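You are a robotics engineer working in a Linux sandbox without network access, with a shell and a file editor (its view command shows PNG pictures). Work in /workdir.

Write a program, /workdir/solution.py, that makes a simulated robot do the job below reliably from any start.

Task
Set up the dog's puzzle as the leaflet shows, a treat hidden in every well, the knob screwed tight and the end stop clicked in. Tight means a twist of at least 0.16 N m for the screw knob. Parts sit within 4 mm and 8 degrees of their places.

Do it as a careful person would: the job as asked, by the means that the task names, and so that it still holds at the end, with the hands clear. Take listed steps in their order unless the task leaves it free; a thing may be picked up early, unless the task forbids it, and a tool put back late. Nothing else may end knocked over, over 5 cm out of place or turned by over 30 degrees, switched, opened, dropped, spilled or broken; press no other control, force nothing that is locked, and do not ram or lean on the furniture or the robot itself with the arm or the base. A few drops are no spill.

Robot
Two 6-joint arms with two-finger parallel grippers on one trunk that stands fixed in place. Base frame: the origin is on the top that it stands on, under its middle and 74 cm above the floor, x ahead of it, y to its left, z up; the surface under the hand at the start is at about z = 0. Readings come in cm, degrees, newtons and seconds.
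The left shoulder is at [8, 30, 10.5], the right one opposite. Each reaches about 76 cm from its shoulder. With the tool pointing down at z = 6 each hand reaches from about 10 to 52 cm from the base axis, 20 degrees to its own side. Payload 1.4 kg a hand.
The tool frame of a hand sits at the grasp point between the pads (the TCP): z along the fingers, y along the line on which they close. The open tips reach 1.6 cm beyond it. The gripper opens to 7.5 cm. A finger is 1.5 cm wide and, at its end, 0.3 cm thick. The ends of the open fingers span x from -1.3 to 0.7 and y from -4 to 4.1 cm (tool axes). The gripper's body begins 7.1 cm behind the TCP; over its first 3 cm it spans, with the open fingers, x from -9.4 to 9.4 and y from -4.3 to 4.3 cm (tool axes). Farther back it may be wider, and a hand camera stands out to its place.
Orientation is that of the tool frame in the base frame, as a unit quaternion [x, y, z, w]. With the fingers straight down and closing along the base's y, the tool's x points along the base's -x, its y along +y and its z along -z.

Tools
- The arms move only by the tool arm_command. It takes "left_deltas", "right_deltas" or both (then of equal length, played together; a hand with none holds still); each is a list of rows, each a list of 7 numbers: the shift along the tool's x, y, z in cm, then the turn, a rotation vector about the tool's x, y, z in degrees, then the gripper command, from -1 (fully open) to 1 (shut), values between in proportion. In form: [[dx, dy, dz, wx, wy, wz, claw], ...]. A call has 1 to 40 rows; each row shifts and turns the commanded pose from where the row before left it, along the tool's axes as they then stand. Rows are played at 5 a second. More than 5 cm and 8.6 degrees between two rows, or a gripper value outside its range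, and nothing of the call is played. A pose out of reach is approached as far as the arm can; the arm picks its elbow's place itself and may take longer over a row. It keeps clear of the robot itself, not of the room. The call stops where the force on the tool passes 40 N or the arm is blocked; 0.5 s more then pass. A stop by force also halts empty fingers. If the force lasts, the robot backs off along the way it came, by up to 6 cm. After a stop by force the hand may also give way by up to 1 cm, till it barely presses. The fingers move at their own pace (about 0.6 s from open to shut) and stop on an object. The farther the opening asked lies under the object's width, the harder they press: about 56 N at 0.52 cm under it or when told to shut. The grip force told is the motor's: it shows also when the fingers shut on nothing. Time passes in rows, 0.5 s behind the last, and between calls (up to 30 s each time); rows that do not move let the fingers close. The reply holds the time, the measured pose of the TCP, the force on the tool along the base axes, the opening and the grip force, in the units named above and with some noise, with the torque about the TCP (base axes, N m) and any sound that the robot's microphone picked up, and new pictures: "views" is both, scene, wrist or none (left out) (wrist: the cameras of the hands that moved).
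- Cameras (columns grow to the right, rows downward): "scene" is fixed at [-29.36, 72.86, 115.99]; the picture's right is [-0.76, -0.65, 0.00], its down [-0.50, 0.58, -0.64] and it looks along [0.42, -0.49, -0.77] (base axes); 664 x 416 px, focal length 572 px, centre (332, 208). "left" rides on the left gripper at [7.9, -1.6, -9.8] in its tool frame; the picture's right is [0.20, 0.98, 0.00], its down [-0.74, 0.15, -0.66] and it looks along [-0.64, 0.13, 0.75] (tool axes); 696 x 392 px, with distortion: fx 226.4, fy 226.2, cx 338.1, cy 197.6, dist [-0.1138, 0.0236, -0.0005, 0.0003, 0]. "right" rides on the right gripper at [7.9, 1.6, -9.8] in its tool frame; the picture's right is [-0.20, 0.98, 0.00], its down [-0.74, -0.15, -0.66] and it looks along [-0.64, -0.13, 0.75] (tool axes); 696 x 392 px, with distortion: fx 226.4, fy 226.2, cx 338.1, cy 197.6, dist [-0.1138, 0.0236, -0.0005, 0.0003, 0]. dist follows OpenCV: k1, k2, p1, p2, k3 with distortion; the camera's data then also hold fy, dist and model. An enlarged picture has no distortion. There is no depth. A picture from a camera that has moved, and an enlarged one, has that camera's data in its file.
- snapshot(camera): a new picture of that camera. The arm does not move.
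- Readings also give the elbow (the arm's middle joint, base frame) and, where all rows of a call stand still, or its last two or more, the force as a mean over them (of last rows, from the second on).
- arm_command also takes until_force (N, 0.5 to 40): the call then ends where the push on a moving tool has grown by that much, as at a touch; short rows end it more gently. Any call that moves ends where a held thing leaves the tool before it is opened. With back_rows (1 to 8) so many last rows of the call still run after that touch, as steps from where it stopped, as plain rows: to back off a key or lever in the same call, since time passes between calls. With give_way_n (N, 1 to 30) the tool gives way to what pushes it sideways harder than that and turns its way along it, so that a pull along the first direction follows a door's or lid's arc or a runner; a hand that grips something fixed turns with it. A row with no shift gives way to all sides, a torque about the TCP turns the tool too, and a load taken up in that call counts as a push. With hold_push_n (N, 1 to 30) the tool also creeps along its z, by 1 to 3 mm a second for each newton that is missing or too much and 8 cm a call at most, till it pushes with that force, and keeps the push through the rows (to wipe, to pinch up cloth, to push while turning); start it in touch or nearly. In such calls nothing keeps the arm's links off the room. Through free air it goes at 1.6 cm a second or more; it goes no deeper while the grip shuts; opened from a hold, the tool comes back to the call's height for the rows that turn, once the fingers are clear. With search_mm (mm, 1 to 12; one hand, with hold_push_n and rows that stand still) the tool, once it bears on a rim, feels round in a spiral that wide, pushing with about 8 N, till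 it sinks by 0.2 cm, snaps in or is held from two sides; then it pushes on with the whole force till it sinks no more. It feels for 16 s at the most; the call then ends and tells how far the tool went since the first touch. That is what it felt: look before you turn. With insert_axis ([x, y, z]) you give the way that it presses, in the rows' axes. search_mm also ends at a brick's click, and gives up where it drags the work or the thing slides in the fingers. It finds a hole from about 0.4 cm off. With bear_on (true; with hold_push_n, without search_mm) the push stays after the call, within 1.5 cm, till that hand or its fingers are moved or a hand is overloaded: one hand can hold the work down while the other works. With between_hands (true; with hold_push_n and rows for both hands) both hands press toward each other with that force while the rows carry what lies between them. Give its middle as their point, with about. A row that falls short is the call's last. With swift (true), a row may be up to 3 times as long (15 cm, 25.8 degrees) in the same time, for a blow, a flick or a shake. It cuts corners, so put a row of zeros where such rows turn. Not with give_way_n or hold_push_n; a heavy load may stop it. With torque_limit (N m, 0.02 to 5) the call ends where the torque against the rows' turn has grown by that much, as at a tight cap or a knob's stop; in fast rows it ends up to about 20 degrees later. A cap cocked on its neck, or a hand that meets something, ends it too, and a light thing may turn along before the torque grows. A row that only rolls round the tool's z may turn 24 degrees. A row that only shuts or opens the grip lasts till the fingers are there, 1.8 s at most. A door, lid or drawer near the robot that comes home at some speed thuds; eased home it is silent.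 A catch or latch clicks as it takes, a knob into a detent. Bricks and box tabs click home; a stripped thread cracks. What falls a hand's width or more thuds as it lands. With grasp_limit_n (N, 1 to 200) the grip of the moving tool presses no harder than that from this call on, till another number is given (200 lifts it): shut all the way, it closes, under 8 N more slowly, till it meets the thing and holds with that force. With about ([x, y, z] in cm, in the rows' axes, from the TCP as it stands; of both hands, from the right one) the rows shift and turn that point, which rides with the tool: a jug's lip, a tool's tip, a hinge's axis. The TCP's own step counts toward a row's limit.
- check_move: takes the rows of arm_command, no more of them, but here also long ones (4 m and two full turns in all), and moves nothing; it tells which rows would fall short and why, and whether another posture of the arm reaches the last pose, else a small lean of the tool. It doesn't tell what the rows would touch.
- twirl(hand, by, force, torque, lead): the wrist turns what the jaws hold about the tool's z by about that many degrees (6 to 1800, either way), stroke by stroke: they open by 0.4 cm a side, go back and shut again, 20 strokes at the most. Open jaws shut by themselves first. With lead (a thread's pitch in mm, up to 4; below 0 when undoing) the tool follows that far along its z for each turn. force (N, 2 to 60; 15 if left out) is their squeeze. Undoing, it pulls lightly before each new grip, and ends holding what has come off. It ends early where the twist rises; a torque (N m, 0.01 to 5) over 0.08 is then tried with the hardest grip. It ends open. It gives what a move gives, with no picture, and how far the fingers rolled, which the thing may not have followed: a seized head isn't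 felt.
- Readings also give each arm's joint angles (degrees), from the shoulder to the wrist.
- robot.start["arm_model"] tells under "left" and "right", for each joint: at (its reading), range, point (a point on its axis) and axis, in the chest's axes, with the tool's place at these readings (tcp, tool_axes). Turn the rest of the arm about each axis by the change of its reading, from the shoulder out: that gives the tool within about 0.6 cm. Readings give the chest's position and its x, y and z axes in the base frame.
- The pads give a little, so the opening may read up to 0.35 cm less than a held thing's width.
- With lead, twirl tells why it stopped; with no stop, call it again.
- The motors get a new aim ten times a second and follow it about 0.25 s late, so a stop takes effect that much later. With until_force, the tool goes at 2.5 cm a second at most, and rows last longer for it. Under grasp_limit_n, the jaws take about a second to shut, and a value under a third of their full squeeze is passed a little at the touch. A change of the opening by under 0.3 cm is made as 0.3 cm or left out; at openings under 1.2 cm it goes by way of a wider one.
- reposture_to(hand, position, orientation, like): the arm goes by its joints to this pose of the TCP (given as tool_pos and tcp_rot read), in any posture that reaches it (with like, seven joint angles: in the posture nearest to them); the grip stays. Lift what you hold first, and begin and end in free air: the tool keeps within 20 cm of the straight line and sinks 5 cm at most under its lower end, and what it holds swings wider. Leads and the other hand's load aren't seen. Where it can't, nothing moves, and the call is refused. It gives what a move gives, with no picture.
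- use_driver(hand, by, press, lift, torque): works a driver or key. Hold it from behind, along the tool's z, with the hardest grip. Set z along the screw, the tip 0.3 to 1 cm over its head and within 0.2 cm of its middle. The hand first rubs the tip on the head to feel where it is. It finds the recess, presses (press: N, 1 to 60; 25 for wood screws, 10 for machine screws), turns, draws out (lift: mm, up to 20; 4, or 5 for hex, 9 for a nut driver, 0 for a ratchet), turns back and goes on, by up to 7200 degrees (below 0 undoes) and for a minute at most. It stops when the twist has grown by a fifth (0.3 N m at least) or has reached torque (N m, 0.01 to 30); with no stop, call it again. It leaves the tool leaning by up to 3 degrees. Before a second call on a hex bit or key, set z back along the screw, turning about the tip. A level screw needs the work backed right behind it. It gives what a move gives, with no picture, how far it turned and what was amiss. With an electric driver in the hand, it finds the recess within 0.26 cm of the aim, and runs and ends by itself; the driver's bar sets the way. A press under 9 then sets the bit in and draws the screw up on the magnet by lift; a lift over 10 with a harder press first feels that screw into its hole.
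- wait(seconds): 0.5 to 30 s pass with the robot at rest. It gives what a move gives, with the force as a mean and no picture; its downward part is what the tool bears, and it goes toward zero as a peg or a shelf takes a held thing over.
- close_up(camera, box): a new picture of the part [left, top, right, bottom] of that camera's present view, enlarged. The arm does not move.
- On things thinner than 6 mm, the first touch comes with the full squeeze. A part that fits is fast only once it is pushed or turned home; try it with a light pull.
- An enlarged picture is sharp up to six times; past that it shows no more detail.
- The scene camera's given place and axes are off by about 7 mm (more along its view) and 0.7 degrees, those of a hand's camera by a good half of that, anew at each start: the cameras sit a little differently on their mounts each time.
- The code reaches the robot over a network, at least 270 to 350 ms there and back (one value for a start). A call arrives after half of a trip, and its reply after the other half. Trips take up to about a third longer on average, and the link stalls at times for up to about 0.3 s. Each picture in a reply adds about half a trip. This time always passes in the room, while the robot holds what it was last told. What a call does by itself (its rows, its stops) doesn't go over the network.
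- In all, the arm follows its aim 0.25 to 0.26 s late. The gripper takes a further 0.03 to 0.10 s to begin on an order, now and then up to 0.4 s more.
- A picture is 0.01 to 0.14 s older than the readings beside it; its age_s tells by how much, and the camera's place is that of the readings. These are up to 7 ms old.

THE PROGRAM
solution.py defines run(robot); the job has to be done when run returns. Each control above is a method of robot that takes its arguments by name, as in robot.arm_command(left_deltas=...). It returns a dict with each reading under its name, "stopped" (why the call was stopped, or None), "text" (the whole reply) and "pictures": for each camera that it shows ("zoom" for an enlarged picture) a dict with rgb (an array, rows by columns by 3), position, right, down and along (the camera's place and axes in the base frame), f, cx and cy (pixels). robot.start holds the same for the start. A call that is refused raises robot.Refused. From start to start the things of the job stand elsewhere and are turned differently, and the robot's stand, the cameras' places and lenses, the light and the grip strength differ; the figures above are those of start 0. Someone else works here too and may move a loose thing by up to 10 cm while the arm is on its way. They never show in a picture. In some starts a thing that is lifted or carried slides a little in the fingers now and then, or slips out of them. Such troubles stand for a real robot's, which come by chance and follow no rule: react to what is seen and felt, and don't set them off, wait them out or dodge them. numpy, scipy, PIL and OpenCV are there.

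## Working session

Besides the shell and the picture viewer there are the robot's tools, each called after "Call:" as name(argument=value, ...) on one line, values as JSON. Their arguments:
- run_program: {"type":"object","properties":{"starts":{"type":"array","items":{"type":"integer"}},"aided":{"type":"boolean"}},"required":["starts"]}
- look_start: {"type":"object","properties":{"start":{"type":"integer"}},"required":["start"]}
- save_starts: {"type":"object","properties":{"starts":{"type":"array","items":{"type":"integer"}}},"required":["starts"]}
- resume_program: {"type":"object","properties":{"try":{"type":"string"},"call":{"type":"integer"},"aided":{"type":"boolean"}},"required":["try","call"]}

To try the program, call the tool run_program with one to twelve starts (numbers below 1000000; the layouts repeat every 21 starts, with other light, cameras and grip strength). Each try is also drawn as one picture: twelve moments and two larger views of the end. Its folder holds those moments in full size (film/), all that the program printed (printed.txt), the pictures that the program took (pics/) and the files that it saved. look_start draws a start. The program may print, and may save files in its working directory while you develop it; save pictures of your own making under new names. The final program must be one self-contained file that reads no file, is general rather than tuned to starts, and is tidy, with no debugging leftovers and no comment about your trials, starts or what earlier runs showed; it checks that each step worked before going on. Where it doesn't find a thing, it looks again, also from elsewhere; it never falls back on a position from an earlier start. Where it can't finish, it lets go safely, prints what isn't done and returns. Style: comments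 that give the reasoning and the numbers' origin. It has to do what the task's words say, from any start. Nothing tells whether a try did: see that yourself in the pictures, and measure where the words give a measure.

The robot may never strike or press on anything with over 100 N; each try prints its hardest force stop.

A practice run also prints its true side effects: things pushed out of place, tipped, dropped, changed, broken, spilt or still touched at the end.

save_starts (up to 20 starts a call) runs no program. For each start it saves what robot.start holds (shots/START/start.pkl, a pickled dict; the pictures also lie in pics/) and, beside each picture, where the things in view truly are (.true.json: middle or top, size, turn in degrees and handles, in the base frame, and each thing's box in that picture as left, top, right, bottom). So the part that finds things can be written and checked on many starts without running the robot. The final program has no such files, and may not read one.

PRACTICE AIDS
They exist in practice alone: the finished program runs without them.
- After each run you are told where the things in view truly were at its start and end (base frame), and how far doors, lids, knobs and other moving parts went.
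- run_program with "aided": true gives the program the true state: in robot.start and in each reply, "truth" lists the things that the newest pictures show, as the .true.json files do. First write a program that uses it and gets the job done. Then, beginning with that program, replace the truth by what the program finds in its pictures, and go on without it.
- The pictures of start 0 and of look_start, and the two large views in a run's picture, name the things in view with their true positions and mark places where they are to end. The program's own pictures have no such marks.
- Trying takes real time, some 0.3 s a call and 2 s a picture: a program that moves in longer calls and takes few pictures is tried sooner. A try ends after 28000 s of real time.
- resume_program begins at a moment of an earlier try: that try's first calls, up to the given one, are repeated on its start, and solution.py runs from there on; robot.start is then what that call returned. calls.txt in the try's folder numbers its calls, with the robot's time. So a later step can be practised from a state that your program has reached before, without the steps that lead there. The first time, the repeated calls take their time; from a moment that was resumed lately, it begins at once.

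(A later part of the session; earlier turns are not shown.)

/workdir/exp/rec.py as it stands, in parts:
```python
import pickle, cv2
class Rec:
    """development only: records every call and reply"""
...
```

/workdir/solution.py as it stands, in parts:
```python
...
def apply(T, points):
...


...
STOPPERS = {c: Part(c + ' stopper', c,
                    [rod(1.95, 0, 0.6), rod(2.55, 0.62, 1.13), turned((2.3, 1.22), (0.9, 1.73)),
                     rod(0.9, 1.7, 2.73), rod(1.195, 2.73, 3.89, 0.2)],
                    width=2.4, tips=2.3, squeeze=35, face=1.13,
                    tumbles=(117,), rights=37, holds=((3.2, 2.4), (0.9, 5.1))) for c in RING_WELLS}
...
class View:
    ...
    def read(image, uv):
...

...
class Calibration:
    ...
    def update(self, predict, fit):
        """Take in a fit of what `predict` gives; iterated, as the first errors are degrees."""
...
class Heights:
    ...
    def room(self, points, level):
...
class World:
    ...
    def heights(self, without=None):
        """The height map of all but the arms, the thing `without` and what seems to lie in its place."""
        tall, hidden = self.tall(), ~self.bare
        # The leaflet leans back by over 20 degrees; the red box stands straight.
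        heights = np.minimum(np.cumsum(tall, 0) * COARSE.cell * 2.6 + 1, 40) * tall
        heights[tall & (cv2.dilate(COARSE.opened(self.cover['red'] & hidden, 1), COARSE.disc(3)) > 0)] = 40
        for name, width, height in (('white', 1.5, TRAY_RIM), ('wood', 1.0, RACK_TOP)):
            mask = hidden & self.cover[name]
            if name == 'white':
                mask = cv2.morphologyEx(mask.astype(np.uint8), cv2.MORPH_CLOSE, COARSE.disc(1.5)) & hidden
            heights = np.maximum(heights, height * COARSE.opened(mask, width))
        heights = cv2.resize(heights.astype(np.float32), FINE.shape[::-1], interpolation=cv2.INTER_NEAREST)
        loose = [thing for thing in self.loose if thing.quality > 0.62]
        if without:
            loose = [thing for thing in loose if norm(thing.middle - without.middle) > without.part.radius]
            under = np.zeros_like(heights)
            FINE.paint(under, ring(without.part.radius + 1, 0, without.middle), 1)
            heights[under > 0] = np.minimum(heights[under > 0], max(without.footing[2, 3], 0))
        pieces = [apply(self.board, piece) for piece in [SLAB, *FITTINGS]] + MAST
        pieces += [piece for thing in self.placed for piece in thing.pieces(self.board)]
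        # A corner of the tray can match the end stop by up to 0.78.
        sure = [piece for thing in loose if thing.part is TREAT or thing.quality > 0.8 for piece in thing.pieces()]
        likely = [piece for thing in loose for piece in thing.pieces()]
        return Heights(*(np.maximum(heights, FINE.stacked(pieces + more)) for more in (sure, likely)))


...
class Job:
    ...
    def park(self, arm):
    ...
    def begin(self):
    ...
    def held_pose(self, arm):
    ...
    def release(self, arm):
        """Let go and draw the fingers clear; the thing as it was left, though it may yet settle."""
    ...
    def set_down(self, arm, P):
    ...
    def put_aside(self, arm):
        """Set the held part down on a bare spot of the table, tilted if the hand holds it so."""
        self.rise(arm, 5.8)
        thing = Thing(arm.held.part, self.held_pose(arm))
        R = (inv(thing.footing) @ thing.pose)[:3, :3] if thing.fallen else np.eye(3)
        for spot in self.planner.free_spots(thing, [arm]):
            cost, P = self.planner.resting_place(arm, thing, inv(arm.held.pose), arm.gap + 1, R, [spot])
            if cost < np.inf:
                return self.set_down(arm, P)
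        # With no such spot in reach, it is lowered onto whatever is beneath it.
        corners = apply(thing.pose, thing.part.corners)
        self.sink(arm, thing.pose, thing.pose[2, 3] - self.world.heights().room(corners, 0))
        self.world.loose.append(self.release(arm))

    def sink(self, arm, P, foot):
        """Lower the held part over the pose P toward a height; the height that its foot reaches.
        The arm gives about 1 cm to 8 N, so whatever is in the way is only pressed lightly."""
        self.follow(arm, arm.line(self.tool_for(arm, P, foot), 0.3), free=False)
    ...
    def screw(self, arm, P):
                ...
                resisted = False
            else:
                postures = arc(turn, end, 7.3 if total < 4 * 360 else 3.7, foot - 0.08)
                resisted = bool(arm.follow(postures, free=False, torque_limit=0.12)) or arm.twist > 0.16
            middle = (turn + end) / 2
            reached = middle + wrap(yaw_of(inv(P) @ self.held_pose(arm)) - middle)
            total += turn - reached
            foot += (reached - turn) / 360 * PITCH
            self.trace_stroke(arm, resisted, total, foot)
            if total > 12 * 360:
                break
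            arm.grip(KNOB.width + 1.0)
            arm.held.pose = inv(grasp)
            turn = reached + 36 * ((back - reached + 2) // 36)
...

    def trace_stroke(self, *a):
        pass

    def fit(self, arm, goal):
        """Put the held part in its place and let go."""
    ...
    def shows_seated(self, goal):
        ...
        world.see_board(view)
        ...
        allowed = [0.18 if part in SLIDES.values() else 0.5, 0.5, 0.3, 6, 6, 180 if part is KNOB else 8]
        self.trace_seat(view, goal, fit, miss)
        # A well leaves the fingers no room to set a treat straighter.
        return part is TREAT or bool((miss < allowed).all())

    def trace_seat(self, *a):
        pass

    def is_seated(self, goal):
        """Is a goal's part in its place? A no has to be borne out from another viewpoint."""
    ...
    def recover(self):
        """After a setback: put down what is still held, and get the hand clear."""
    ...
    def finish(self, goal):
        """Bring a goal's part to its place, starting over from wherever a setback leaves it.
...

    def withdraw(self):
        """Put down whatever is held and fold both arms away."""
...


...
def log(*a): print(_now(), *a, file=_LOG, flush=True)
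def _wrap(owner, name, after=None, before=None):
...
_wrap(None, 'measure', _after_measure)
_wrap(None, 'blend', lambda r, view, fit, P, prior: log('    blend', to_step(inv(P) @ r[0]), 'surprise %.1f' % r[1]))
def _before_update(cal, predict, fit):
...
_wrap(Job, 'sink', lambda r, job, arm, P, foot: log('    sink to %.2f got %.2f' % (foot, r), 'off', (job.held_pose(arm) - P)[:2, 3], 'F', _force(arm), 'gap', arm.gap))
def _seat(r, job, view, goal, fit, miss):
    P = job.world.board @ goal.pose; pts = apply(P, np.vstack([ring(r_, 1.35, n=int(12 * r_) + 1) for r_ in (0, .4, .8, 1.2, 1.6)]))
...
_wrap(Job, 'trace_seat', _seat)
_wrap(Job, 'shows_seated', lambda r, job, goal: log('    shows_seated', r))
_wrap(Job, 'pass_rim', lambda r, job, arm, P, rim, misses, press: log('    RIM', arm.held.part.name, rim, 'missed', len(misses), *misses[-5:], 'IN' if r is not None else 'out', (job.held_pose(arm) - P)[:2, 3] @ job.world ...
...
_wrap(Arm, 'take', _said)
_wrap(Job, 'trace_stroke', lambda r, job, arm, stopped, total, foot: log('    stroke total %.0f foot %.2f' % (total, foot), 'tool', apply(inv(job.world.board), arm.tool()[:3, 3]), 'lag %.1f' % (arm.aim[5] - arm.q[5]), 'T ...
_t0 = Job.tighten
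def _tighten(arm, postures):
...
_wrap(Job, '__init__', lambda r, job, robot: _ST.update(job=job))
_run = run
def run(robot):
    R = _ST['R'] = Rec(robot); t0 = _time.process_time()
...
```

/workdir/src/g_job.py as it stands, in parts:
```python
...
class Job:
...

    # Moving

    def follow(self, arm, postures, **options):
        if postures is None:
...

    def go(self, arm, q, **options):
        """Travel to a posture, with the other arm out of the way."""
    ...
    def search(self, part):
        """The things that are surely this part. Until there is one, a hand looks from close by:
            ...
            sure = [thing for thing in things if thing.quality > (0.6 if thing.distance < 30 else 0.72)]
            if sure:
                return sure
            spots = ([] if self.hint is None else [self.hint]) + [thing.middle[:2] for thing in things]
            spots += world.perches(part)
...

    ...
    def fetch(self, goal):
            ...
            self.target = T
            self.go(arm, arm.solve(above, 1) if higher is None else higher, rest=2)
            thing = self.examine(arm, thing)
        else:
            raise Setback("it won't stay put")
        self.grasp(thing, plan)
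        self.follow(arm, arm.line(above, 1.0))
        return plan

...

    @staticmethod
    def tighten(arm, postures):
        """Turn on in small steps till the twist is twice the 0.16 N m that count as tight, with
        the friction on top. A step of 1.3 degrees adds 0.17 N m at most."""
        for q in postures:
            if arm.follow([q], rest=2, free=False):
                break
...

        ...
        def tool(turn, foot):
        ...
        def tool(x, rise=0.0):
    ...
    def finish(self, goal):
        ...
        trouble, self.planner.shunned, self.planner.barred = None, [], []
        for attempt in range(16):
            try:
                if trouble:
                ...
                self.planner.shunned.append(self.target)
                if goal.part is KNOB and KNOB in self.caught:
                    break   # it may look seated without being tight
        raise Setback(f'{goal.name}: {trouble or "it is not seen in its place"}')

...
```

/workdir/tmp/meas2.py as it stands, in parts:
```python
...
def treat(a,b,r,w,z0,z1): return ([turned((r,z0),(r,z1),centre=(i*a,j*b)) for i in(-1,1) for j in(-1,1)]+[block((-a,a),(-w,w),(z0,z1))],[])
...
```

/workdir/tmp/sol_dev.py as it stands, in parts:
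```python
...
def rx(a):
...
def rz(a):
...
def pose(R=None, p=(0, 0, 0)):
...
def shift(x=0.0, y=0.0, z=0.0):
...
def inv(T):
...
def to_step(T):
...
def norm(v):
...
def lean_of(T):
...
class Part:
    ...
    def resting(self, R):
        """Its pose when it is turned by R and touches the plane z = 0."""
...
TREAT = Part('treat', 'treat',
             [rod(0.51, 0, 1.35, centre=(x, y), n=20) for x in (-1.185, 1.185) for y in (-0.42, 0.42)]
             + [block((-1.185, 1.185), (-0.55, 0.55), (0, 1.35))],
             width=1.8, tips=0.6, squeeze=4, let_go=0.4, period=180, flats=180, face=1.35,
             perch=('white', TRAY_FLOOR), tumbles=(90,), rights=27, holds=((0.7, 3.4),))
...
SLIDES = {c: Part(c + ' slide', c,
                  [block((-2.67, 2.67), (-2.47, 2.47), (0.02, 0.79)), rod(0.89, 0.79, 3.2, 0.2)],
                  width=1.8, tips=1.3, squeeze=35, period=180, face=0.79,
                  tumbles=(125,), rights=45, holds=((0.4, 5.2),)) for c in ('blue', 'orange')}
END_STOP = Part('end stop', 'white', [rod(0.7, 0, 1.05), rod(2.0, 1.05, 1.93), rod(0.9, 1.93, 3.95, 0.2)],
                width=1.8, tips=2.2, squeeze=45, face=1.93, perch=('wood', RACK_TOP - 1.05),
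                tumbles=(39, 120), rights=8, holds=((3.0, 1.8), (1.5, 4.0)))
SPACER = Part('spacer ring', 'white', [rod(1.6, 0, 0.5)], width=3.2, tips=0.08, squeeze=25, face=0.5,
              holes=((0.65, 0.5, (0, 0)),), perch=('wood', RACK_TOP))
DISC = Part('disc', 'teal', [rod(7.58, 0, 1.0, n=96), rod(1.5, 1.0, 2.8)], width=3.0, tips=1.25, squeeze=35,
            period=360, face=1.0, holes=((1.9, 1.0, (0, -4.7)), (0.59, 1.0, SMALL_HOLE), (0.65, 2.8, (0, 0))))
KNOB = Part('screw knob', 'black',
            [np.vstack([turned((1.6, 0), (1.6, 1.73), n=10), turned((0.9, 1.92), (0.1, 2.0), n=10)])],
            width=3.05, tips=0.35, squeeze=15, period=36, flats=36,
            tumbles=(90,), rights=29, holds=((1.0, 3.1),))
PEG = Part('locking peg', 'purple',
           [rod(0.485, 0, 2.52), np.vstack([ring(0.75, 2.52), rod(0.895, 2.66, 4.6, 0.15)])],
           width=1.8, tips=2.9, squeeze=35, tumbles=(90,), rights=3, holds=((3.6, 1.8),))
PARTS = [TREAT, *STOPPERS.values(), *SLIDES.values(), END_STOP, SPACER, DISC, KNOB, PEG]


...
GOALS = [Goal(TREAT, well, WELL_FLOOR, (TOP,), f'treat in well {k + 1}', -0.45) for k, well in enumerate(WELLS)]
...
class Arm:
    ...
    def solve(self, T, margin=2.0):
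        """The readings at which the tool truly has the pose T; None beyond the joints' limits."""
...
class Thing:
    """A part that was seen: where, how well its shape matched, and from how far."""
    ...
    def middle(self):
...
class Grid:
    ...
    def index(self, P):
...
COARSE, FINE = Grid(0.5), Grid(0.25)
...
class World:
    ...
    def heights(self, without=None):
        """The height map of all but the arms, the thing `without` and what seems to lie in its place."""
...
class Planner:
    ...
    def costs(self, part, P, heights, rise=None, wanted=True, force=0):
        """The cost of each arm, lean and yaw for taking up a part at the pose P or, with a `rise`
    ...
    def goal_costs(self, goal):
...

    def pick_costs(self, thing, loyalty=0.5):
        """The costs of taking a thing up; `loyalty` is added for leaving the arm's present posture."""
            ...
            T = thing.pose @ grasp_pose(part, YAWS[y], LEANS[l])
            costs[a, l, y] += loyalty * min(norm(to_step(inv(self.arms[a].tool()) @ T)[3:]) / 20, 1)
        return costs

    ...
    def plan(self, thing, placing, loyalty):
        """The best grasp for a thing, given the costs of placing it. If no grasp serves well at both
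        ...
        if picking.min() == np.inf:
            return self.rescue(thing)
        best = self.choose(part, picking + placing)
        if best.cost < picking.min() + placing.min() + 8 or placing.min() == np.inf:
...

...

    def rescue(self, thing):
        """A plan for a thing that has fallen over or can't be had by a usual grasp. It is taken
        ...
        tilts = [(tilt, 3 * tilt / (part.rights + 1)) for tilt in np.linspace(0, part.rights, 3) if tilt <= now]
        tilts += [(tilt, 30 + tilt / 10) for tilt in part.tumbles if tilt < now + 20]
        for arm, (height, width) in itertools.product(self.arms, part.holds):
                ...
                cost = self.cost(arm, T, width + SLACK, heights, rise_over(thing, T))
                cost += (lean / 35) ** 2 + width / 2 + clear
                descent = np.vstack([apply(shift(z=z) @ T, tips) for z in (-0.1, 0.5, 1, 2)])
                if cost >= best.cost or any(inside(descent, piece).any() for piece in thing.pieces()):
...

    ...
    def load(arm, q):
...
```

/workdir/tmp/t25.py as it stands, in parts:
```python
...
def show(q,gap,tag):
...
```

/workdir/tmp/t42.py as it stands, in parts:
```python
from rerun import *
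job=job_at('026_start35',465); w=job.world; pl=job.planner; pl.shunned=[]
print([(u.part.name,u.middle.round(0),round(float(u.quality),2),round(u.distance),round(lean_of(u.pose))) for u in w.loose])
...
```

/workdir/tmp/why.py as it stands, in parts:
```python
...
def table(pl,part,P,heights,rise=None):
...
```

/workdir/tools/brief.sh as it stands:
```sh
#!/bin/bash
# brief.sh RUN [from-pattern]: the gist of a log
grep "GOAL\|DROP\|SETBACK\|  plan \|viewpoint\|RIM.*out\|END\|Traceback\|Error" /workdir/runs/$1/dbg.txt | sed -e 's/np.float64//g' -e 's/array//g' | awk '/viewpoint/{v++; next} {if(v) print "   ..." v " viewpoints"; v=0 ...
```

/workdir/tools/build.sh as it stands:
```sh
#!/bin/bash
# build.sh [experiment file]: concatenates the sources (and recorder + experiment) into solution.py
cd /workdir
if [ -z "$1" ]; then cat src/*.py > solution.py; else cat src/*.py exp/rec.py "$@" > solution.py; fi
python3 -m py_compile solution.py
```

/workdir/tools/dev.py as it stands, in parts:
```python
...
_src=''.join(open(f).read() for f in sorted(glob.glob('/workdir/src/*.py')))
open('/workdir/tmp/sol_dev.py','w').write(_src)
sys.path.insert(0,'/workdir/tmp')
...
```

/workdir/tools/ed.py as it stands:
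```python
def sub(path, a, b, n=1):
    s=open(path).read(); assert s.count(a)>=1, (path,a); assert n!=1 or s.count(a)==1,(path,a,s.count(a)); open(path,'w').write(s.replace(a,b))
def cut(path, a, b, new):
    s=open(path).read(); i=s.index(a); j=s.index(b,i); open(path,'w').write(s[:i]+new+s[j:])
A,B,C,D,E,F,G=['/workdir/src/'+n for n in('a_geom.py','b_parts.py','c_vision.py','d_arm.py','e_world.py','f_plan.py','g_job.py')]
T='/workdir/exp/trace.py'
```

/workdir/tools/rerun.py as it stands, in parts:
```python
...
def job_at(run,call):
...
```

```bash
cd /workdir; grep -l "passed its limit" runs/0*/dbg.txt; awk '/^\[(9[2-9]|10[0-9]|11[0-7]) /' runs/029_start2/dbg.txt | cut -c1-260; PYTHONPATH=tools:tmp:$PYTHONPATH python3 - <<'P'
from dev import *
for run,a,arm in (('029_start2',110,'left'),('029_start8',98,'right')):
    L=[e for e in load(run) if e[0]!='note']
    for i in range(a,a+7):
        n,k,r=L[i]
        if arm+'_tool_pos' in r: print(i,n,{x:y for x,y in k.items() if 'delta' not in x},len(k.get(arm+'_deltas',[])),np.round(k[arm+'_deltas'][0],2),r['time'],r[arm+'_tool_pos'],r[arm+'_contact_force'],r[arm+'_finger_gap'],r[arm+'_grasp_force'],r['stopped'] and r['stopped'][:60], r.get('heard'))
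P
```

```text
runs/010_start0/dbg.txt
runs/011_start1/dbg.txt
runs/015_start4/dbg.txt
runs/019_start12/dbg.txt
runs/029_start2/dbg.txt
runs/029_start8/dbg.txt
[92 296]     grip (3.5,) gap 3.49 force 0.0
[92 296]   plan treat [ 22.4 -14.2   0.4] tilt 0 ('left', 'cost 3.1 lean 0') None
[94 305]     see_board None
[95 305]     measure #7 treat 156/165 step [-0.09 -0.04 -0.12  0.02  0.01 -4.73] z 0.28 vs truth (array([-0.15,  0.05, -0.14]), 0.3, 0)
[95 305]     blend [ 0.04  0.02 -0.02  0.    0.    0.  ] surprise 0.4
[95 305]   plan treat [ 22.4 -14.2   0.4] tilt 0 ('left', 'cost 3.3 lean 0') None
[97 311]     see_board None
[98 311]     measure #8 treat 150/160 step [ 0.09  0.03 -0.05  0.07 -0.04  0.21] z 0.33 vs truth (array([-0.02,  0.08, -0.09]), 0.5, 0)
[98 311]     blend [ 0.03  0.01 -0.02  0.   -0.   -0.  ] surprise 0.2
[98 311]   plan treat [ 22.5 -14.2   0.4] tilt 0 ('left', 'cost 2.7 lean -0') None
[99 315]     align [-0.05 -0.06 -0.03]
[101 319]     grip (0, 4) gap 1.85 force 6.7
[105 332]     update 157/157 surprise 1.7 [-0.03  0.05  0.01  0.07  0.03  0.05]
[106 332]     see_board None
[106 332]     measure #9 treat 76/99 step [-0.15 -0.07 -0.35  0.14  2.63  0.07] z 4.84 vs truth (array([ 0.2 ,  0.38, -0.39]), -0.8, 1)
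[106 332]     blend [ 0.   -0.03 -0.09 -0.    0.49  0.05] surprise 10.8
[109 337]     align [-0.03  0.01  0.06]
[110 339]     sink to 2.40 got 2.26 off [-0.13 -0.05] F [ 1. -0.  2.] gap 1.85
[110 339]     RIM treat 3.3 missed 0 IN [ 0.06 -0.13]
[111 340]     sink to 2.26 got 2.13 off [-0.01  0.01] F [ 0. -1.  2.] gap 1.85
[111 340]     release at [-13.86  -2.43   2.13] [ 0. -1.  2.]
[113 342]     SAID {'stopped': 'stopped in row 1 (left hand): the force on the tool passed its limit at 40 N (the readings are from after the stop); the commanded pose is now the measured one', 'stopped in row 1 (left hand)': 'the force on the tool passed its 
[114 344]     grip (2.25,) gap 2.25 force 0.0
[116 345]     update 162/162 surprise 4.2 [-0.04 -0.06 -0.02 -0.07  0.05 -0.03]
[117 345]     see_board None
[117 345]     measure #10 treat 78/93 step [ 0.04  0.15 -0.15  0.53  0.71 -0.21] z 1.10 vs truth (array([ 0.27,  0.13, -0.12]), -0.5, 0)
[117 345]     blend [ 0.07  0.16 -0.07  0.34  0.45 -0.21] surprise 1.0
[117 345]     SEAT treat in well 2 78/93 [0.07 0.16 0.07 0.34 0.45 0.21] filled 0.53588 disc 0.37 of 48
[117 345]     shows_seated True
[117 345] GOAL red stopper
[117 345]   plan red stopper [11.7 -9.6  0. ] tilt 0 ('left', 'cost 1.0 lean 12') None
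110 arm_command {} 6 [ 0.09  0.15  0.66 -0.94  0.53  0.    1.  ] 338.8 [26.31, 38.59, 3.95] [1.1, -0.4, 2.1] 1.85 6.8 None None
111 arm_command {} 2 [-0.02 -0.17 -0.01  0.35 -0.16  0.13  1.  ] 340.1 [26.37, 38.63, 3.82] [0.4, -1.3, 1.7] 1.85 7.2 None None
112 arm_command {} 2 [-0.01  0.01 -0.    0.    0.   -0.04  1.  ] 341.3 [26.37, 38.63, 3.82] [0.5, -1.5, 1.6] 1.85 6.9 None None
113 arm_command {} 2 [0.  0.  0.  0.  0.  0.  0.4] 342.4 [26.49, 38.51, 4.05] [-0.8, 0.0, -0.4] 2.25 0.0 stopped in row 1 (left hand): the force on the tool passed i None
114 arm_command {} 2 [0.  0.  0.  0.  0.  0.  0.4] 343.6 [26.49, 38.51, 4.04] [-0.9, 0.1, 1.3] 2.25 0.0 None None
115 arm_command {} 4 [ 0.01 -0.04 -2.06  0.5  -0.3   0.    0.4 ] 345.3 [26.41, 38.4, 7.31] [0.4, -0.3, -2.8] 2.25 0.1 None None
98 arm_command {} 5 [ 0.04  0.15  0.94 -0.9   0.6  -0.43  1.  ] 295.7 [27.04, 0.92, 4.61] [-0.1, -0.7, 0.7] 1.84 6.2 None None
99 arm_command {} 4 [ 0.03  0.02  0.16 -0.02  0.01  0.02  1.  ] 297.4 [27.05, 0.9, 4.15] [0.8, -0.2, 1.3] 1.84 6.3 None None
100 arm_command {} 2 [-0.03 -0.01 -0.15  0.12 -0.21  0.04  1.  ] 298.7 [27.04, 0.84, 3.99] [1.1, -0.1, 0.5] 1.84 5.7 None None
101 arm_command {} 2 [0.  0.  0.  0.  0.  0.  0.4] 299.9 [27.24, 0.71, 4.12] [-0.7, 0.7, 0.6] 2.75 0.0 stopped in row 2 (right hand): the force on the tool passed  None
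102 arm_command {} 2 [0.  0.  0.  0.  0.  0.  0.4] 301.2 [27.23, 0.72, 4.1] [1.0, 0.5, 0.0] 2.35 0.1 None None
103 arm_command {} 4 [-0.13 -0.11 -2.3   0.29 -0.5   0.    0.4 ] 302.8 [27.16, 0.69, 7.34] [1.4, -0.9, -1.3] 2.35 0.0 None None
```

```bash
cd /workdir; for r in 010_start0 011_start1 015_start4 019_start12; do grep -B3 "SAID.*passed its limit" runs/$r/dbg.txt | cut -c1-140 | head -8; echo; done; python3 - <<'P'
import re,glob,numpy as np
rows=[]
for f in sorted(glob.glob('/workdir/runs/02[0-9]_*/dbg.txt')):
    g=None
    for l in open(f):
        if 'GOAL' in l: g=l.split('GOAL')[1].strip(); rel=None; tgt=None
        if g and g.startswith('treat'):
            m=re.search(r'sink to ([\d.]+) got ([\d.]+)',l)
            if m: tgt=float(m[1])
            m=re.search(r'release at \[(.*?)\]',l)
            if m: rel=np.array(m[1].split(),float)
            m=re.search(r'SEAT treat.*\[(.*?)\]',l)
            if m and rel is not None: rows.append([tgt,rel[2],*np.array(m[1].split(),float)]); rel=None
R=np.array(rows); print(len(R)); np.set_printoptions(precision=2,suppress=True)
for lo,hi in((0,1.7),(1.7,1.8),(1.8,1.9),(1.9,2.0),(2.0,2.2),(2.2,3)):
    k=(R[:,1]>=lo)&(R[:,1]<hi)
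    if k.any(): print(lo,hi,k.sum(),'mean',R[k,2:].mean(0),'max',R[k,2:].max(0))
print('got-target',np.percentile(R[:,1]-R[:,0],[0,5,50,95,100]),'target',np.percentile(R[:,0],[0,25,50,75,95,100]))
P
```

```text
[114 330]     press (6,) {'search_mm': 4} foot [15.76 -4.69  2.74] [-1.  1.  8.]
[115 331]     sink to 3.20 left -0.37 off [ 0.17 -0.01] F [-3.  8.  7.] gap 1.69
[116 336]     release at [12.02 -4.12  2.98] [ -1. -15.   5.]
[117 338]     SAID {'stopped': 'stopped in row 1 (left hand): the force on the tool passed its limit at 40 N (the readings are from after th

[185 464]     measure #23 end stop 104/126 step [ 0.08  0.1   0.01 -0.09 -0.15  0.04] z 6.46 vs truth None
[185 464]     blend [ 0.06  0.08  0.04  0.07 -0.06  0.  ] surprise 1.2
[189 471]     align [-0.03  0.11  1.98]
[190 474]     SAID {'stopped': 'stopped in row 7 (right hand): the force on the tool passed its limit at 40 N (the readings are from after t
--
[207 509]     measure #26 end stop 106/128 step [ 0.08 -0.04  0.02 -0.56 -0.9  -0.04] z 6.51 vs truth None
[207 509]     blend [ 0.07 -0.03  0.03 -0.1  -0.21 -0.  ] surprise 1.3
[211 517]     align [-0.32  0.06  1.97]

[107 297]     RIM treat 3.3 missed 0 IN [-0.05 -0.02]
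[108 298]     sink to 1.70 got 1.70 off [-0.01  0.02] F [1. 0. 3.] gap 1.85
[108 298]     release at [ 3.95 -4.72  1.7 ] [1. 0. 3.]
[110 300]     SAID {'stopped': 'stopped in row 2 (right hand): the force on the tool passed its limit at 40 N (the readings are from after t

[340 737]     blend [-0.06  0.04 -1.08 -0.    0.   -0.04] surprise 5.3
[340 737]   plan orange slide [11.7  0.5 -1.1] tilt 0 ('right', 'cost 0.6 lean -0') None
[342 743]     align [-0.03 -0.07 -0.03]
[343 744]     SAID {'stopped': 'stopped in row 5 (right hand): the force on the tool passed its limit at 40 N (the readings are from after t

192
0 1.7 3 mean [0.16 0.14 0.06 0.53 0.16 0.6 ] max [0.23 0.17 0.07 0.65 0.4  0.86]
1.7 1.8 22 mean [0.16 0.07 0.08 0.32 0.27 0.81] max [0.39 0.25 0.12 1.07 0.61 3.94]
1.8 1.9 24 mean [0.16 0.1  0.07 0.4  0.48 0.87] max [0.4  0.28 0.16 0.84 1.91 4.34]
1.9 2.0 21 mean [0.12 0.11 0.07 0.32 0.45 1.  ] max [0.37 0.23 0.13 0.95 1.66 2.98]
2.0 2.2 49 mean [0.14 0.11 0.07 0.28 0.58 1.32] max [ 0.44  0.35  0.15  0.85  2.02 10.29]
2.2 3 73 mean [0.15 0.1  0.05 0.33 0.81 1.47] max [0.41 0.28 0.16 2.33 2.   6.68]
got-target [-0.3  -0.14  0.04  0.3   0.62] target [1.7  1.81 1.99 2.24 2.6  2.95]
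```

```bash
cd /workdir; PYTHONPATH=tools:$PYTHONPATH python3 - <<'P'
from ed import *
sub(G,"""            if sure:
                return sure
            spots =""","""            # A part that has fallen or was moved is within about 12 cm of where it was.
            if sure and (visited or self.hint is None or any(norm(one.middle[:2] - self.hint) < 12 for one in sure)):
                return sure
            spots =""")
sub(G,"""            self.go(arm, arm.solve(above, 1) if higher is None else higher, rest=2)
""","""            try:
                self.go(arm, arm.solve(above, 1) if higher is None else higher, rest=2)
            except Setback:
                thing.quality -= 0.08   # what can't be come near gives way to other sightings
                raise
""")
sub(F,"            return self.rescue(thing)\n","            return self.rescue(thing, loyalty)\n")
sub(F,"    def rescue(self, thing):","    def rescue(self, thing, loyalty):")
sub(F,"tilts += [(tilt, 30 + tilt / 10) for tilt","tilts += [(tilt, 20 + tilt / 3) for tilt")
sub(F,"cost += (lean / 35) ** 2 + width / 2 + clear\n","cost += (lean / 35) ** 2 + width / 2 + clear + loyalty * self.change(arm, T)\n")
sub(F,"""            costs[a, l, y] += loyalty * min(norm(to_step(inv(self.arms[a].tool()) @ T)[3:]) / 20, 1)
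""","""            costs[a, l, y] += loyalty * self.change(self.arms[a], T)
""")
sub(F,"""    def pick_costs(self""","""    @staticmethod
    def change(arm, T):
        \"\"\"How much the hand would have to turn to the pose T, from 0 to 1.\"\"\"
        return min(norm(to_step(inv(arm.tool()) @ T)[3:]) / 20, 1)

    def pick_costs(self""")
sub(G,"""        for attempt in range(16):
""","""        began = self.clock()
        for attempt in range(20):
""")
sub(G,"""                if goal.part is KNOB and KNOB in self.caught:
                    break   # it may look seated without being tight
""","""                # A knob may look seated without being tight. 1000 s allow three searches of the table.
                if (goal.part is KNOB and KNOB in self.caught) or self.clock() > began + 1000:
                    break
""")
sub(G,"""    # Moving

""","""    def clock(self):
        return max(arm.reply['time'] for arm in self.arms)

    # Moving

""")
P
tools/build.sh
cat > tmp/t43.py <<'P'
from rerun import *
import time
job=job_at('026_start35',465); w=job.world; pl=job.planner; w.loose=[]; pl.shunned=[]; pl.barred=[]
rng=np.random.default_rng(1)
for gi in (13,17,9,11,16):
  goal=GOALS[gi]; part=goal.part; w.placed=[Thing(g.part,g.pose) for g in GOALS[:gi]]; placing=pl.goal_costs(goal)
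  for n in range(10):
    while True:
        xy=rng.uniform([8,-60],[55,60]); t=Thing(part,pose(rz(rng.uniform(0,360)),[*xy,0])@part.resting(rx(part.tumbles[-1])))
        if w.heights().widened[3][FINE.index(t.middle)]<.1 and min(norm(xy-a.link.base[:2]) for a in job.arms)<50 and min(norm(xy-a.link.base[:2]) for a in job.arms)>16: break
    out=[]; t0=time.time(); r=min(norm(xy-a.link.base[:2]) for a in job.arms)
    for k in range(6):
        p=pl.plan(t,placing,.5)
        if p.arm is None: out.append('NONE'); break
        if p.halfway is None: out.append('ok'); break
        tilt=lean_of(p.halfway); out.append('%.0f(%.0f)'%(tilt,p.cost))
        t=Thing(part,p.halfway if tilt>part.rights+1 else shift(*p.halfway[:2,3]))
    print(part.name,xy.round(0),'r %.0f'%r,*out,'%.0fs'%(time.time()-t0))
P
PYTHONPATH=tools:tmp:$PYTHONPATH timeout 550 python3 tmp/t43.py
```

```text
end stop [32. 54.] r 35 39(46) ok 5s
end stop [ 53. -23.] r 47 120(69) 39(41) ok 7s
end stop [ 47. -11.] r 45 39(43) ok 2s
end stop [23. 35.] r 18 120(67) 39(46) ok 8s
end stop [ 29. -44.] r 27 39(44) ok 5s
end stop [ 21. -41.] r 18 39(44) ok 4s
end stop [ 32. -46.] r 31 39(41) ok 4s
end stop [45. 14.] r 42 39(41) ok 4s
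end stop [10.  3.] r 27 NONE 1s
end stop [ 36. -29.] r 30 39(42) ok 5s
locking peg [ 45. -37.] r 40 0(6) ok 3s
locking peg [ 17. -50.] r 23 0(3) ok 2s
locking peg [48. 45.] r 45 90(56) 0(6) ok 7s
locking peg [ 21. -59.] r 33 0(6) ok 3s
locking peg [42. 40.] r 37 90(55) 90(52) 0(6) ok 9s
locking peg [ 53. -42.] r 49 0(5) ok 3s
locking peg [50. -9.] r 49 0(8) ok 2s
locking peg [47. 46.] r 44 0(6) ok 3s
locking peg [ 47. -52.] r 47 0(7) ok 3s
locking peg [ 40. -39.] r 36 0(5) ok 2s
green stopper [42. 18.] r 38 37(11) ok 2s
green stopper [49. 16.] r 45 37(12) ok 2s
green stopper [ 55. -31.] r 49 117(67) 37(7) ok 5s
green stopper [ 41. -45.] r 38 37(8) ok 2s
green stopper [36. 41.] r 31 37(9) ok 3s
green stopper [54. 33.] r 48 37(10) ok 1s
green stopper [44. 12.] r 42 37(9) ok 5s
green stopper [ 31. -34.] r 25 37(6) ok 1s
green stopper [32. 34.] r 26 117(65) 37(9) ok 5s
green stopper [ 48. -45.] r 44 37(8) ok 3s
blue slide [ 17. -13.] r 20 NONE 0s
blue slide [ 48. -13.] r 45 45(13) ok 2s
blue slide [37. 23.] r 32 NONE 0s
blue slide [17. 59.] r 31 45(9) ok 4s
blue slide [31. 57.] r 37 125(70) 45(9) ok 8s
blue slide [43. -7.] r 44 125(71) 45(9) ok 7s
blue slide [ 55. -29.] r 49 45(10) ok 2s
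blue slide [36. 37.] r 31 45(10) ok 4s
blue slide [26. 35.] r 21 45(9) ok 4s
blue slide [48. 28.] r 43 45(11) ok 2s
screw knob [12. 56.] r 26 29(6) ok 1s
screw knob [ 35. -41.] r 31 15(5) 0(10) ok 5s
screw knob [ 42. -27.] r 36 29(6) 0(10) ok 2s
screw knob [53. 36.] r 47 15(7) ok 3s
screw knob [48. 53.] r 47 15(7) ok 4s
screw knob [ 36. -29.] r 30 29(6) 0(10) ok 2s
screw knob [ 22. -48.] r 24 15(6) 0(10) ok 6s
screw knob [39. 13.] r 37 15(7) 0(10) ok 5s
screw knob [ 26. -58.] r 34 29(6) 0(10) ok 2s
screw knob [ 50. -22.] r 44 15(6) 0(10) ok 5s
```

```bash
cd /workdir; grep -l Traceback runs/02*/dbg.txt; cp -r src /tmp/src_before_cleanup; PYTHONPATH=tools:$PYTHONPATH python3 - <<'P'
from ed import *
s=open(A).read()
open(A,'w').write('''"""Sets up the dog's puzzle in the leaflet's order: a treat in each of the eight wells, the three
stoppers, the two slides, the end stop, the spacer ring, the disc, the screw knob and the locking peg.

The holes leave about a millimetre of play, while the arms' readings are millimetres and degrees off.
So every position comes from the hand cameras: the shapes of the board and the parts are fitted to
the pictures' edges, and each view of the board also teaches a filter where the arms truly are.
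Each part is measured where it lies, again in the fingers, and once more in its place. A step that
goes wrong is tried anew from whatever the cameras then show.
"""

'''+s)
sub(G,"            self.trace_stroke(arm, resisted, total, foot)\n","")
sub(G,"""    def trace_stroke(self, *a):
        pass

""","")
sub(G,"        self.trace_seat(view, goal, fit, miss)\n","")
sub(G,"""    def trace_seat(self, *a):
        pass

""","")
sub(G,"""                return self.set_down(arm, P)
        # With no such spot in reach, it is lowered onto whatever is beneath it.
        corners = apply(thing.pose, thing.part.corners)
        self.sink(arm, thing.pose, thing.pose[2, 3] - self.world.heights().room(corners, 0))
        self.world.loose.append(self.release(arm))
""","""                return self.set_down(arm, P)
        self.let_down(arm)

    def let_down(self, arm):
        \"\"\"With no bare spot to be had, lower the held part onto whatever is beneath it.\"\"\"
        P = self.held_pose(arm)
        self.sink(arm, P, P[2, 3] - self.world.heights().room(apply(P, arm.held.part.corners), 0))
        self.world.loose.append(self.release(arm))
""")
s=open(G).read()
s=s[:s.index("    def withdraw(self):")]+'''    def set_up(self):
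        self.begin()
        # Nothing locks the stoppers in their wells, so they are seen to once more at the end.
        for goal in GOALS + [goal for goal in GOALS if goal.part in STOPPERS.values()]:
            self.finish(goal)

    def withdraw(self):
        """Put down whatever is held and fold both arms away."""
        if self.planner.active.held:
            with suppress(Setback):
                self.recover()
        for arm in self.arms:
            if arm.held:
                self.let_down(arm)
        for arm in self.arms:
            self.park(arm)


def run(robot):
    job = Job(robot)
    for stage, failure in ((job.set_up, 'Stopped'), (job.withdraw, 'The hands are not folded away')):
        try:
            stage()
        except Exception as trouble:   # whatever it is, the hands are still to let go
            print(f'{failure}: {trouble}.')
    undone = [goal.name for goal in GOALS if goal not in job.done]
    print(f'Not done: {", ".join(undone)}.' if undone else 'The puzzle is set up.')
'''
open(G,'w').write(s)
sub(A,"import re\n","import re\nfrom contextlib import suppress\n")
sub(E,"        # A corner of the tray can match the end stop by up to 0.78.\n","        # A corner of the white tray looks much like the end stop, so only a close match is sure.\n")
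s=open(T).read()
i=s.index("def _seat("); j=s.index("_wrap(Job, 'shows_seated'")
s=s[:i]+s[j:]
s=s.replace("_wrap(Job, 'shows_seated', lambda r, job, goal: log('    shows_seated', r))","_wrap(Job, 'shows_seated', lambda r, job, goal: log('    SEAT', goal.name, r, _ST.get('miss')))")
s=s.replace("_wrap(None, 'blend', lambda r, view, fit, P, prior: log(","_wrap(None, 'blend', lambda r, view, fit, P, prior: _ST.update(miss=np.abs(to_step(inv(P) @ r[0]))) or log(")
i=s.index("_wrap(Job, 'trace_stroke'"); j=s.index("_t0 = Job.tighten")
s=s[:i]+s[j:]
s=s.replace("_run = run\n","""_su = Job.set_up
def _set_up(job):
    try: _su(job)
    except Setback: raise
    except Exception: log(_tb.format_exc()); raise
Job.set_up = _set_up
_run = run
""")
open(T,'w').write(s)
P
tools/build.sh; python3 - <<'P'
import ast,re,collections
src=open('/workdir/solution.py').read(); t=ast.parse(src)
names=collections.Counter(re.findall(r'[A-Za-z_]\w*',re.sub(r'#.*','',src)))
defs=set()
for n in ast.walk(t):
    if isinstance(n,(ast.FunctionDef,ast.ClassDef)): defs.add(n.name)
    if isinstance(n,ast.Name) and isinstance(n.ctx,ast.Store): defs.add(n.id)
    if isinstance(n,ast.Attribute) and isinstance(n.ctx,ast.Store): defs.add(n.attr)
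    if isinstance(n,ast.alias): defs.add(n.asname or n.name)
    if isinstance(n,ast.arg): defs.add(n.arg)
print('once:',[d for d in defs if names[d]<2])
loads={n.attr for n in ast.walk(t) if isinstance(n,ast.Attribute) and isinstance(n.ctx,ast.Load)}
print('attr never read:',{n.attr for n in ast.walk(t) if isinstance(n,ast.Attribute) and isinstance(n.ctx,ast.Store)}-loads)
for f in ast.walk(t):
    if isinstance(f,ast.FunctionDef):
        st={n.id for n in ast.walk(f) if isinstance(n,ast.Name) and isinstance(n.ctx,ast.Store)}|{a.arg for a in f.args.args}
        ld={n.id for n in ast.walk(f) if isinstance(n,ast.Name) and isinstance(n.ctx,ast.Load)}
        if st-ld-{'_','self'}: print(f.name,st-ld-{'_','self'})
print('long',[(i+1,len(l)) for i,l in enumerate(src.split('\n')) if len(l)>120], len(src.split('\n')))
P
python3 -m pyflakes solution.py 2>&1 | head; python3 -m pycodestyle --max-line-length=120 solution.py 2>&1 | head
```

```text
runs/023_start34/dbg.txt
runs/027_start35/dbg.txt
once: ['PARTS', '__getitem__', 'run', '__len__', '__add__']
attr never read: set()
long [] 2472
python3.13: No module named pyflakes
python3.13: No module named pycodestyle
```

```bash
cd /workdir; PYTHONPATH=tools:$PYTHONPATH python3 - <<'P'
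from ed import *
line="PARTS = [TREAT, *STOPPERS.values(), *SLIDES.values(), END_STOP, SPACER, DISC, KNOB, PEG]\n"
sub(B,line,"")
sub('/workdir/exp/rec.py',"import pickle, cv2\n","import pickle, cv2\n"+line)
sub('/workdir/tools/dev.py',"open('/workdir/tmp/sol_dev.py','w').write(_src)","open('/workdir/tmp/sol_dev.py','w').write(_src+%r)"%line)
P
tools/build.sh; cp solution.py /tmp/solution_final_030.py; tools/build.sh exp/trace.py; rm -rf /tmp/src_run030; cp -r src /tmp/src_run030; df -h /workdir | tail -1; du -sh runs
```

```text
/dev/vda        252G  8.8G   73G  11% /
7.2G	runs
```

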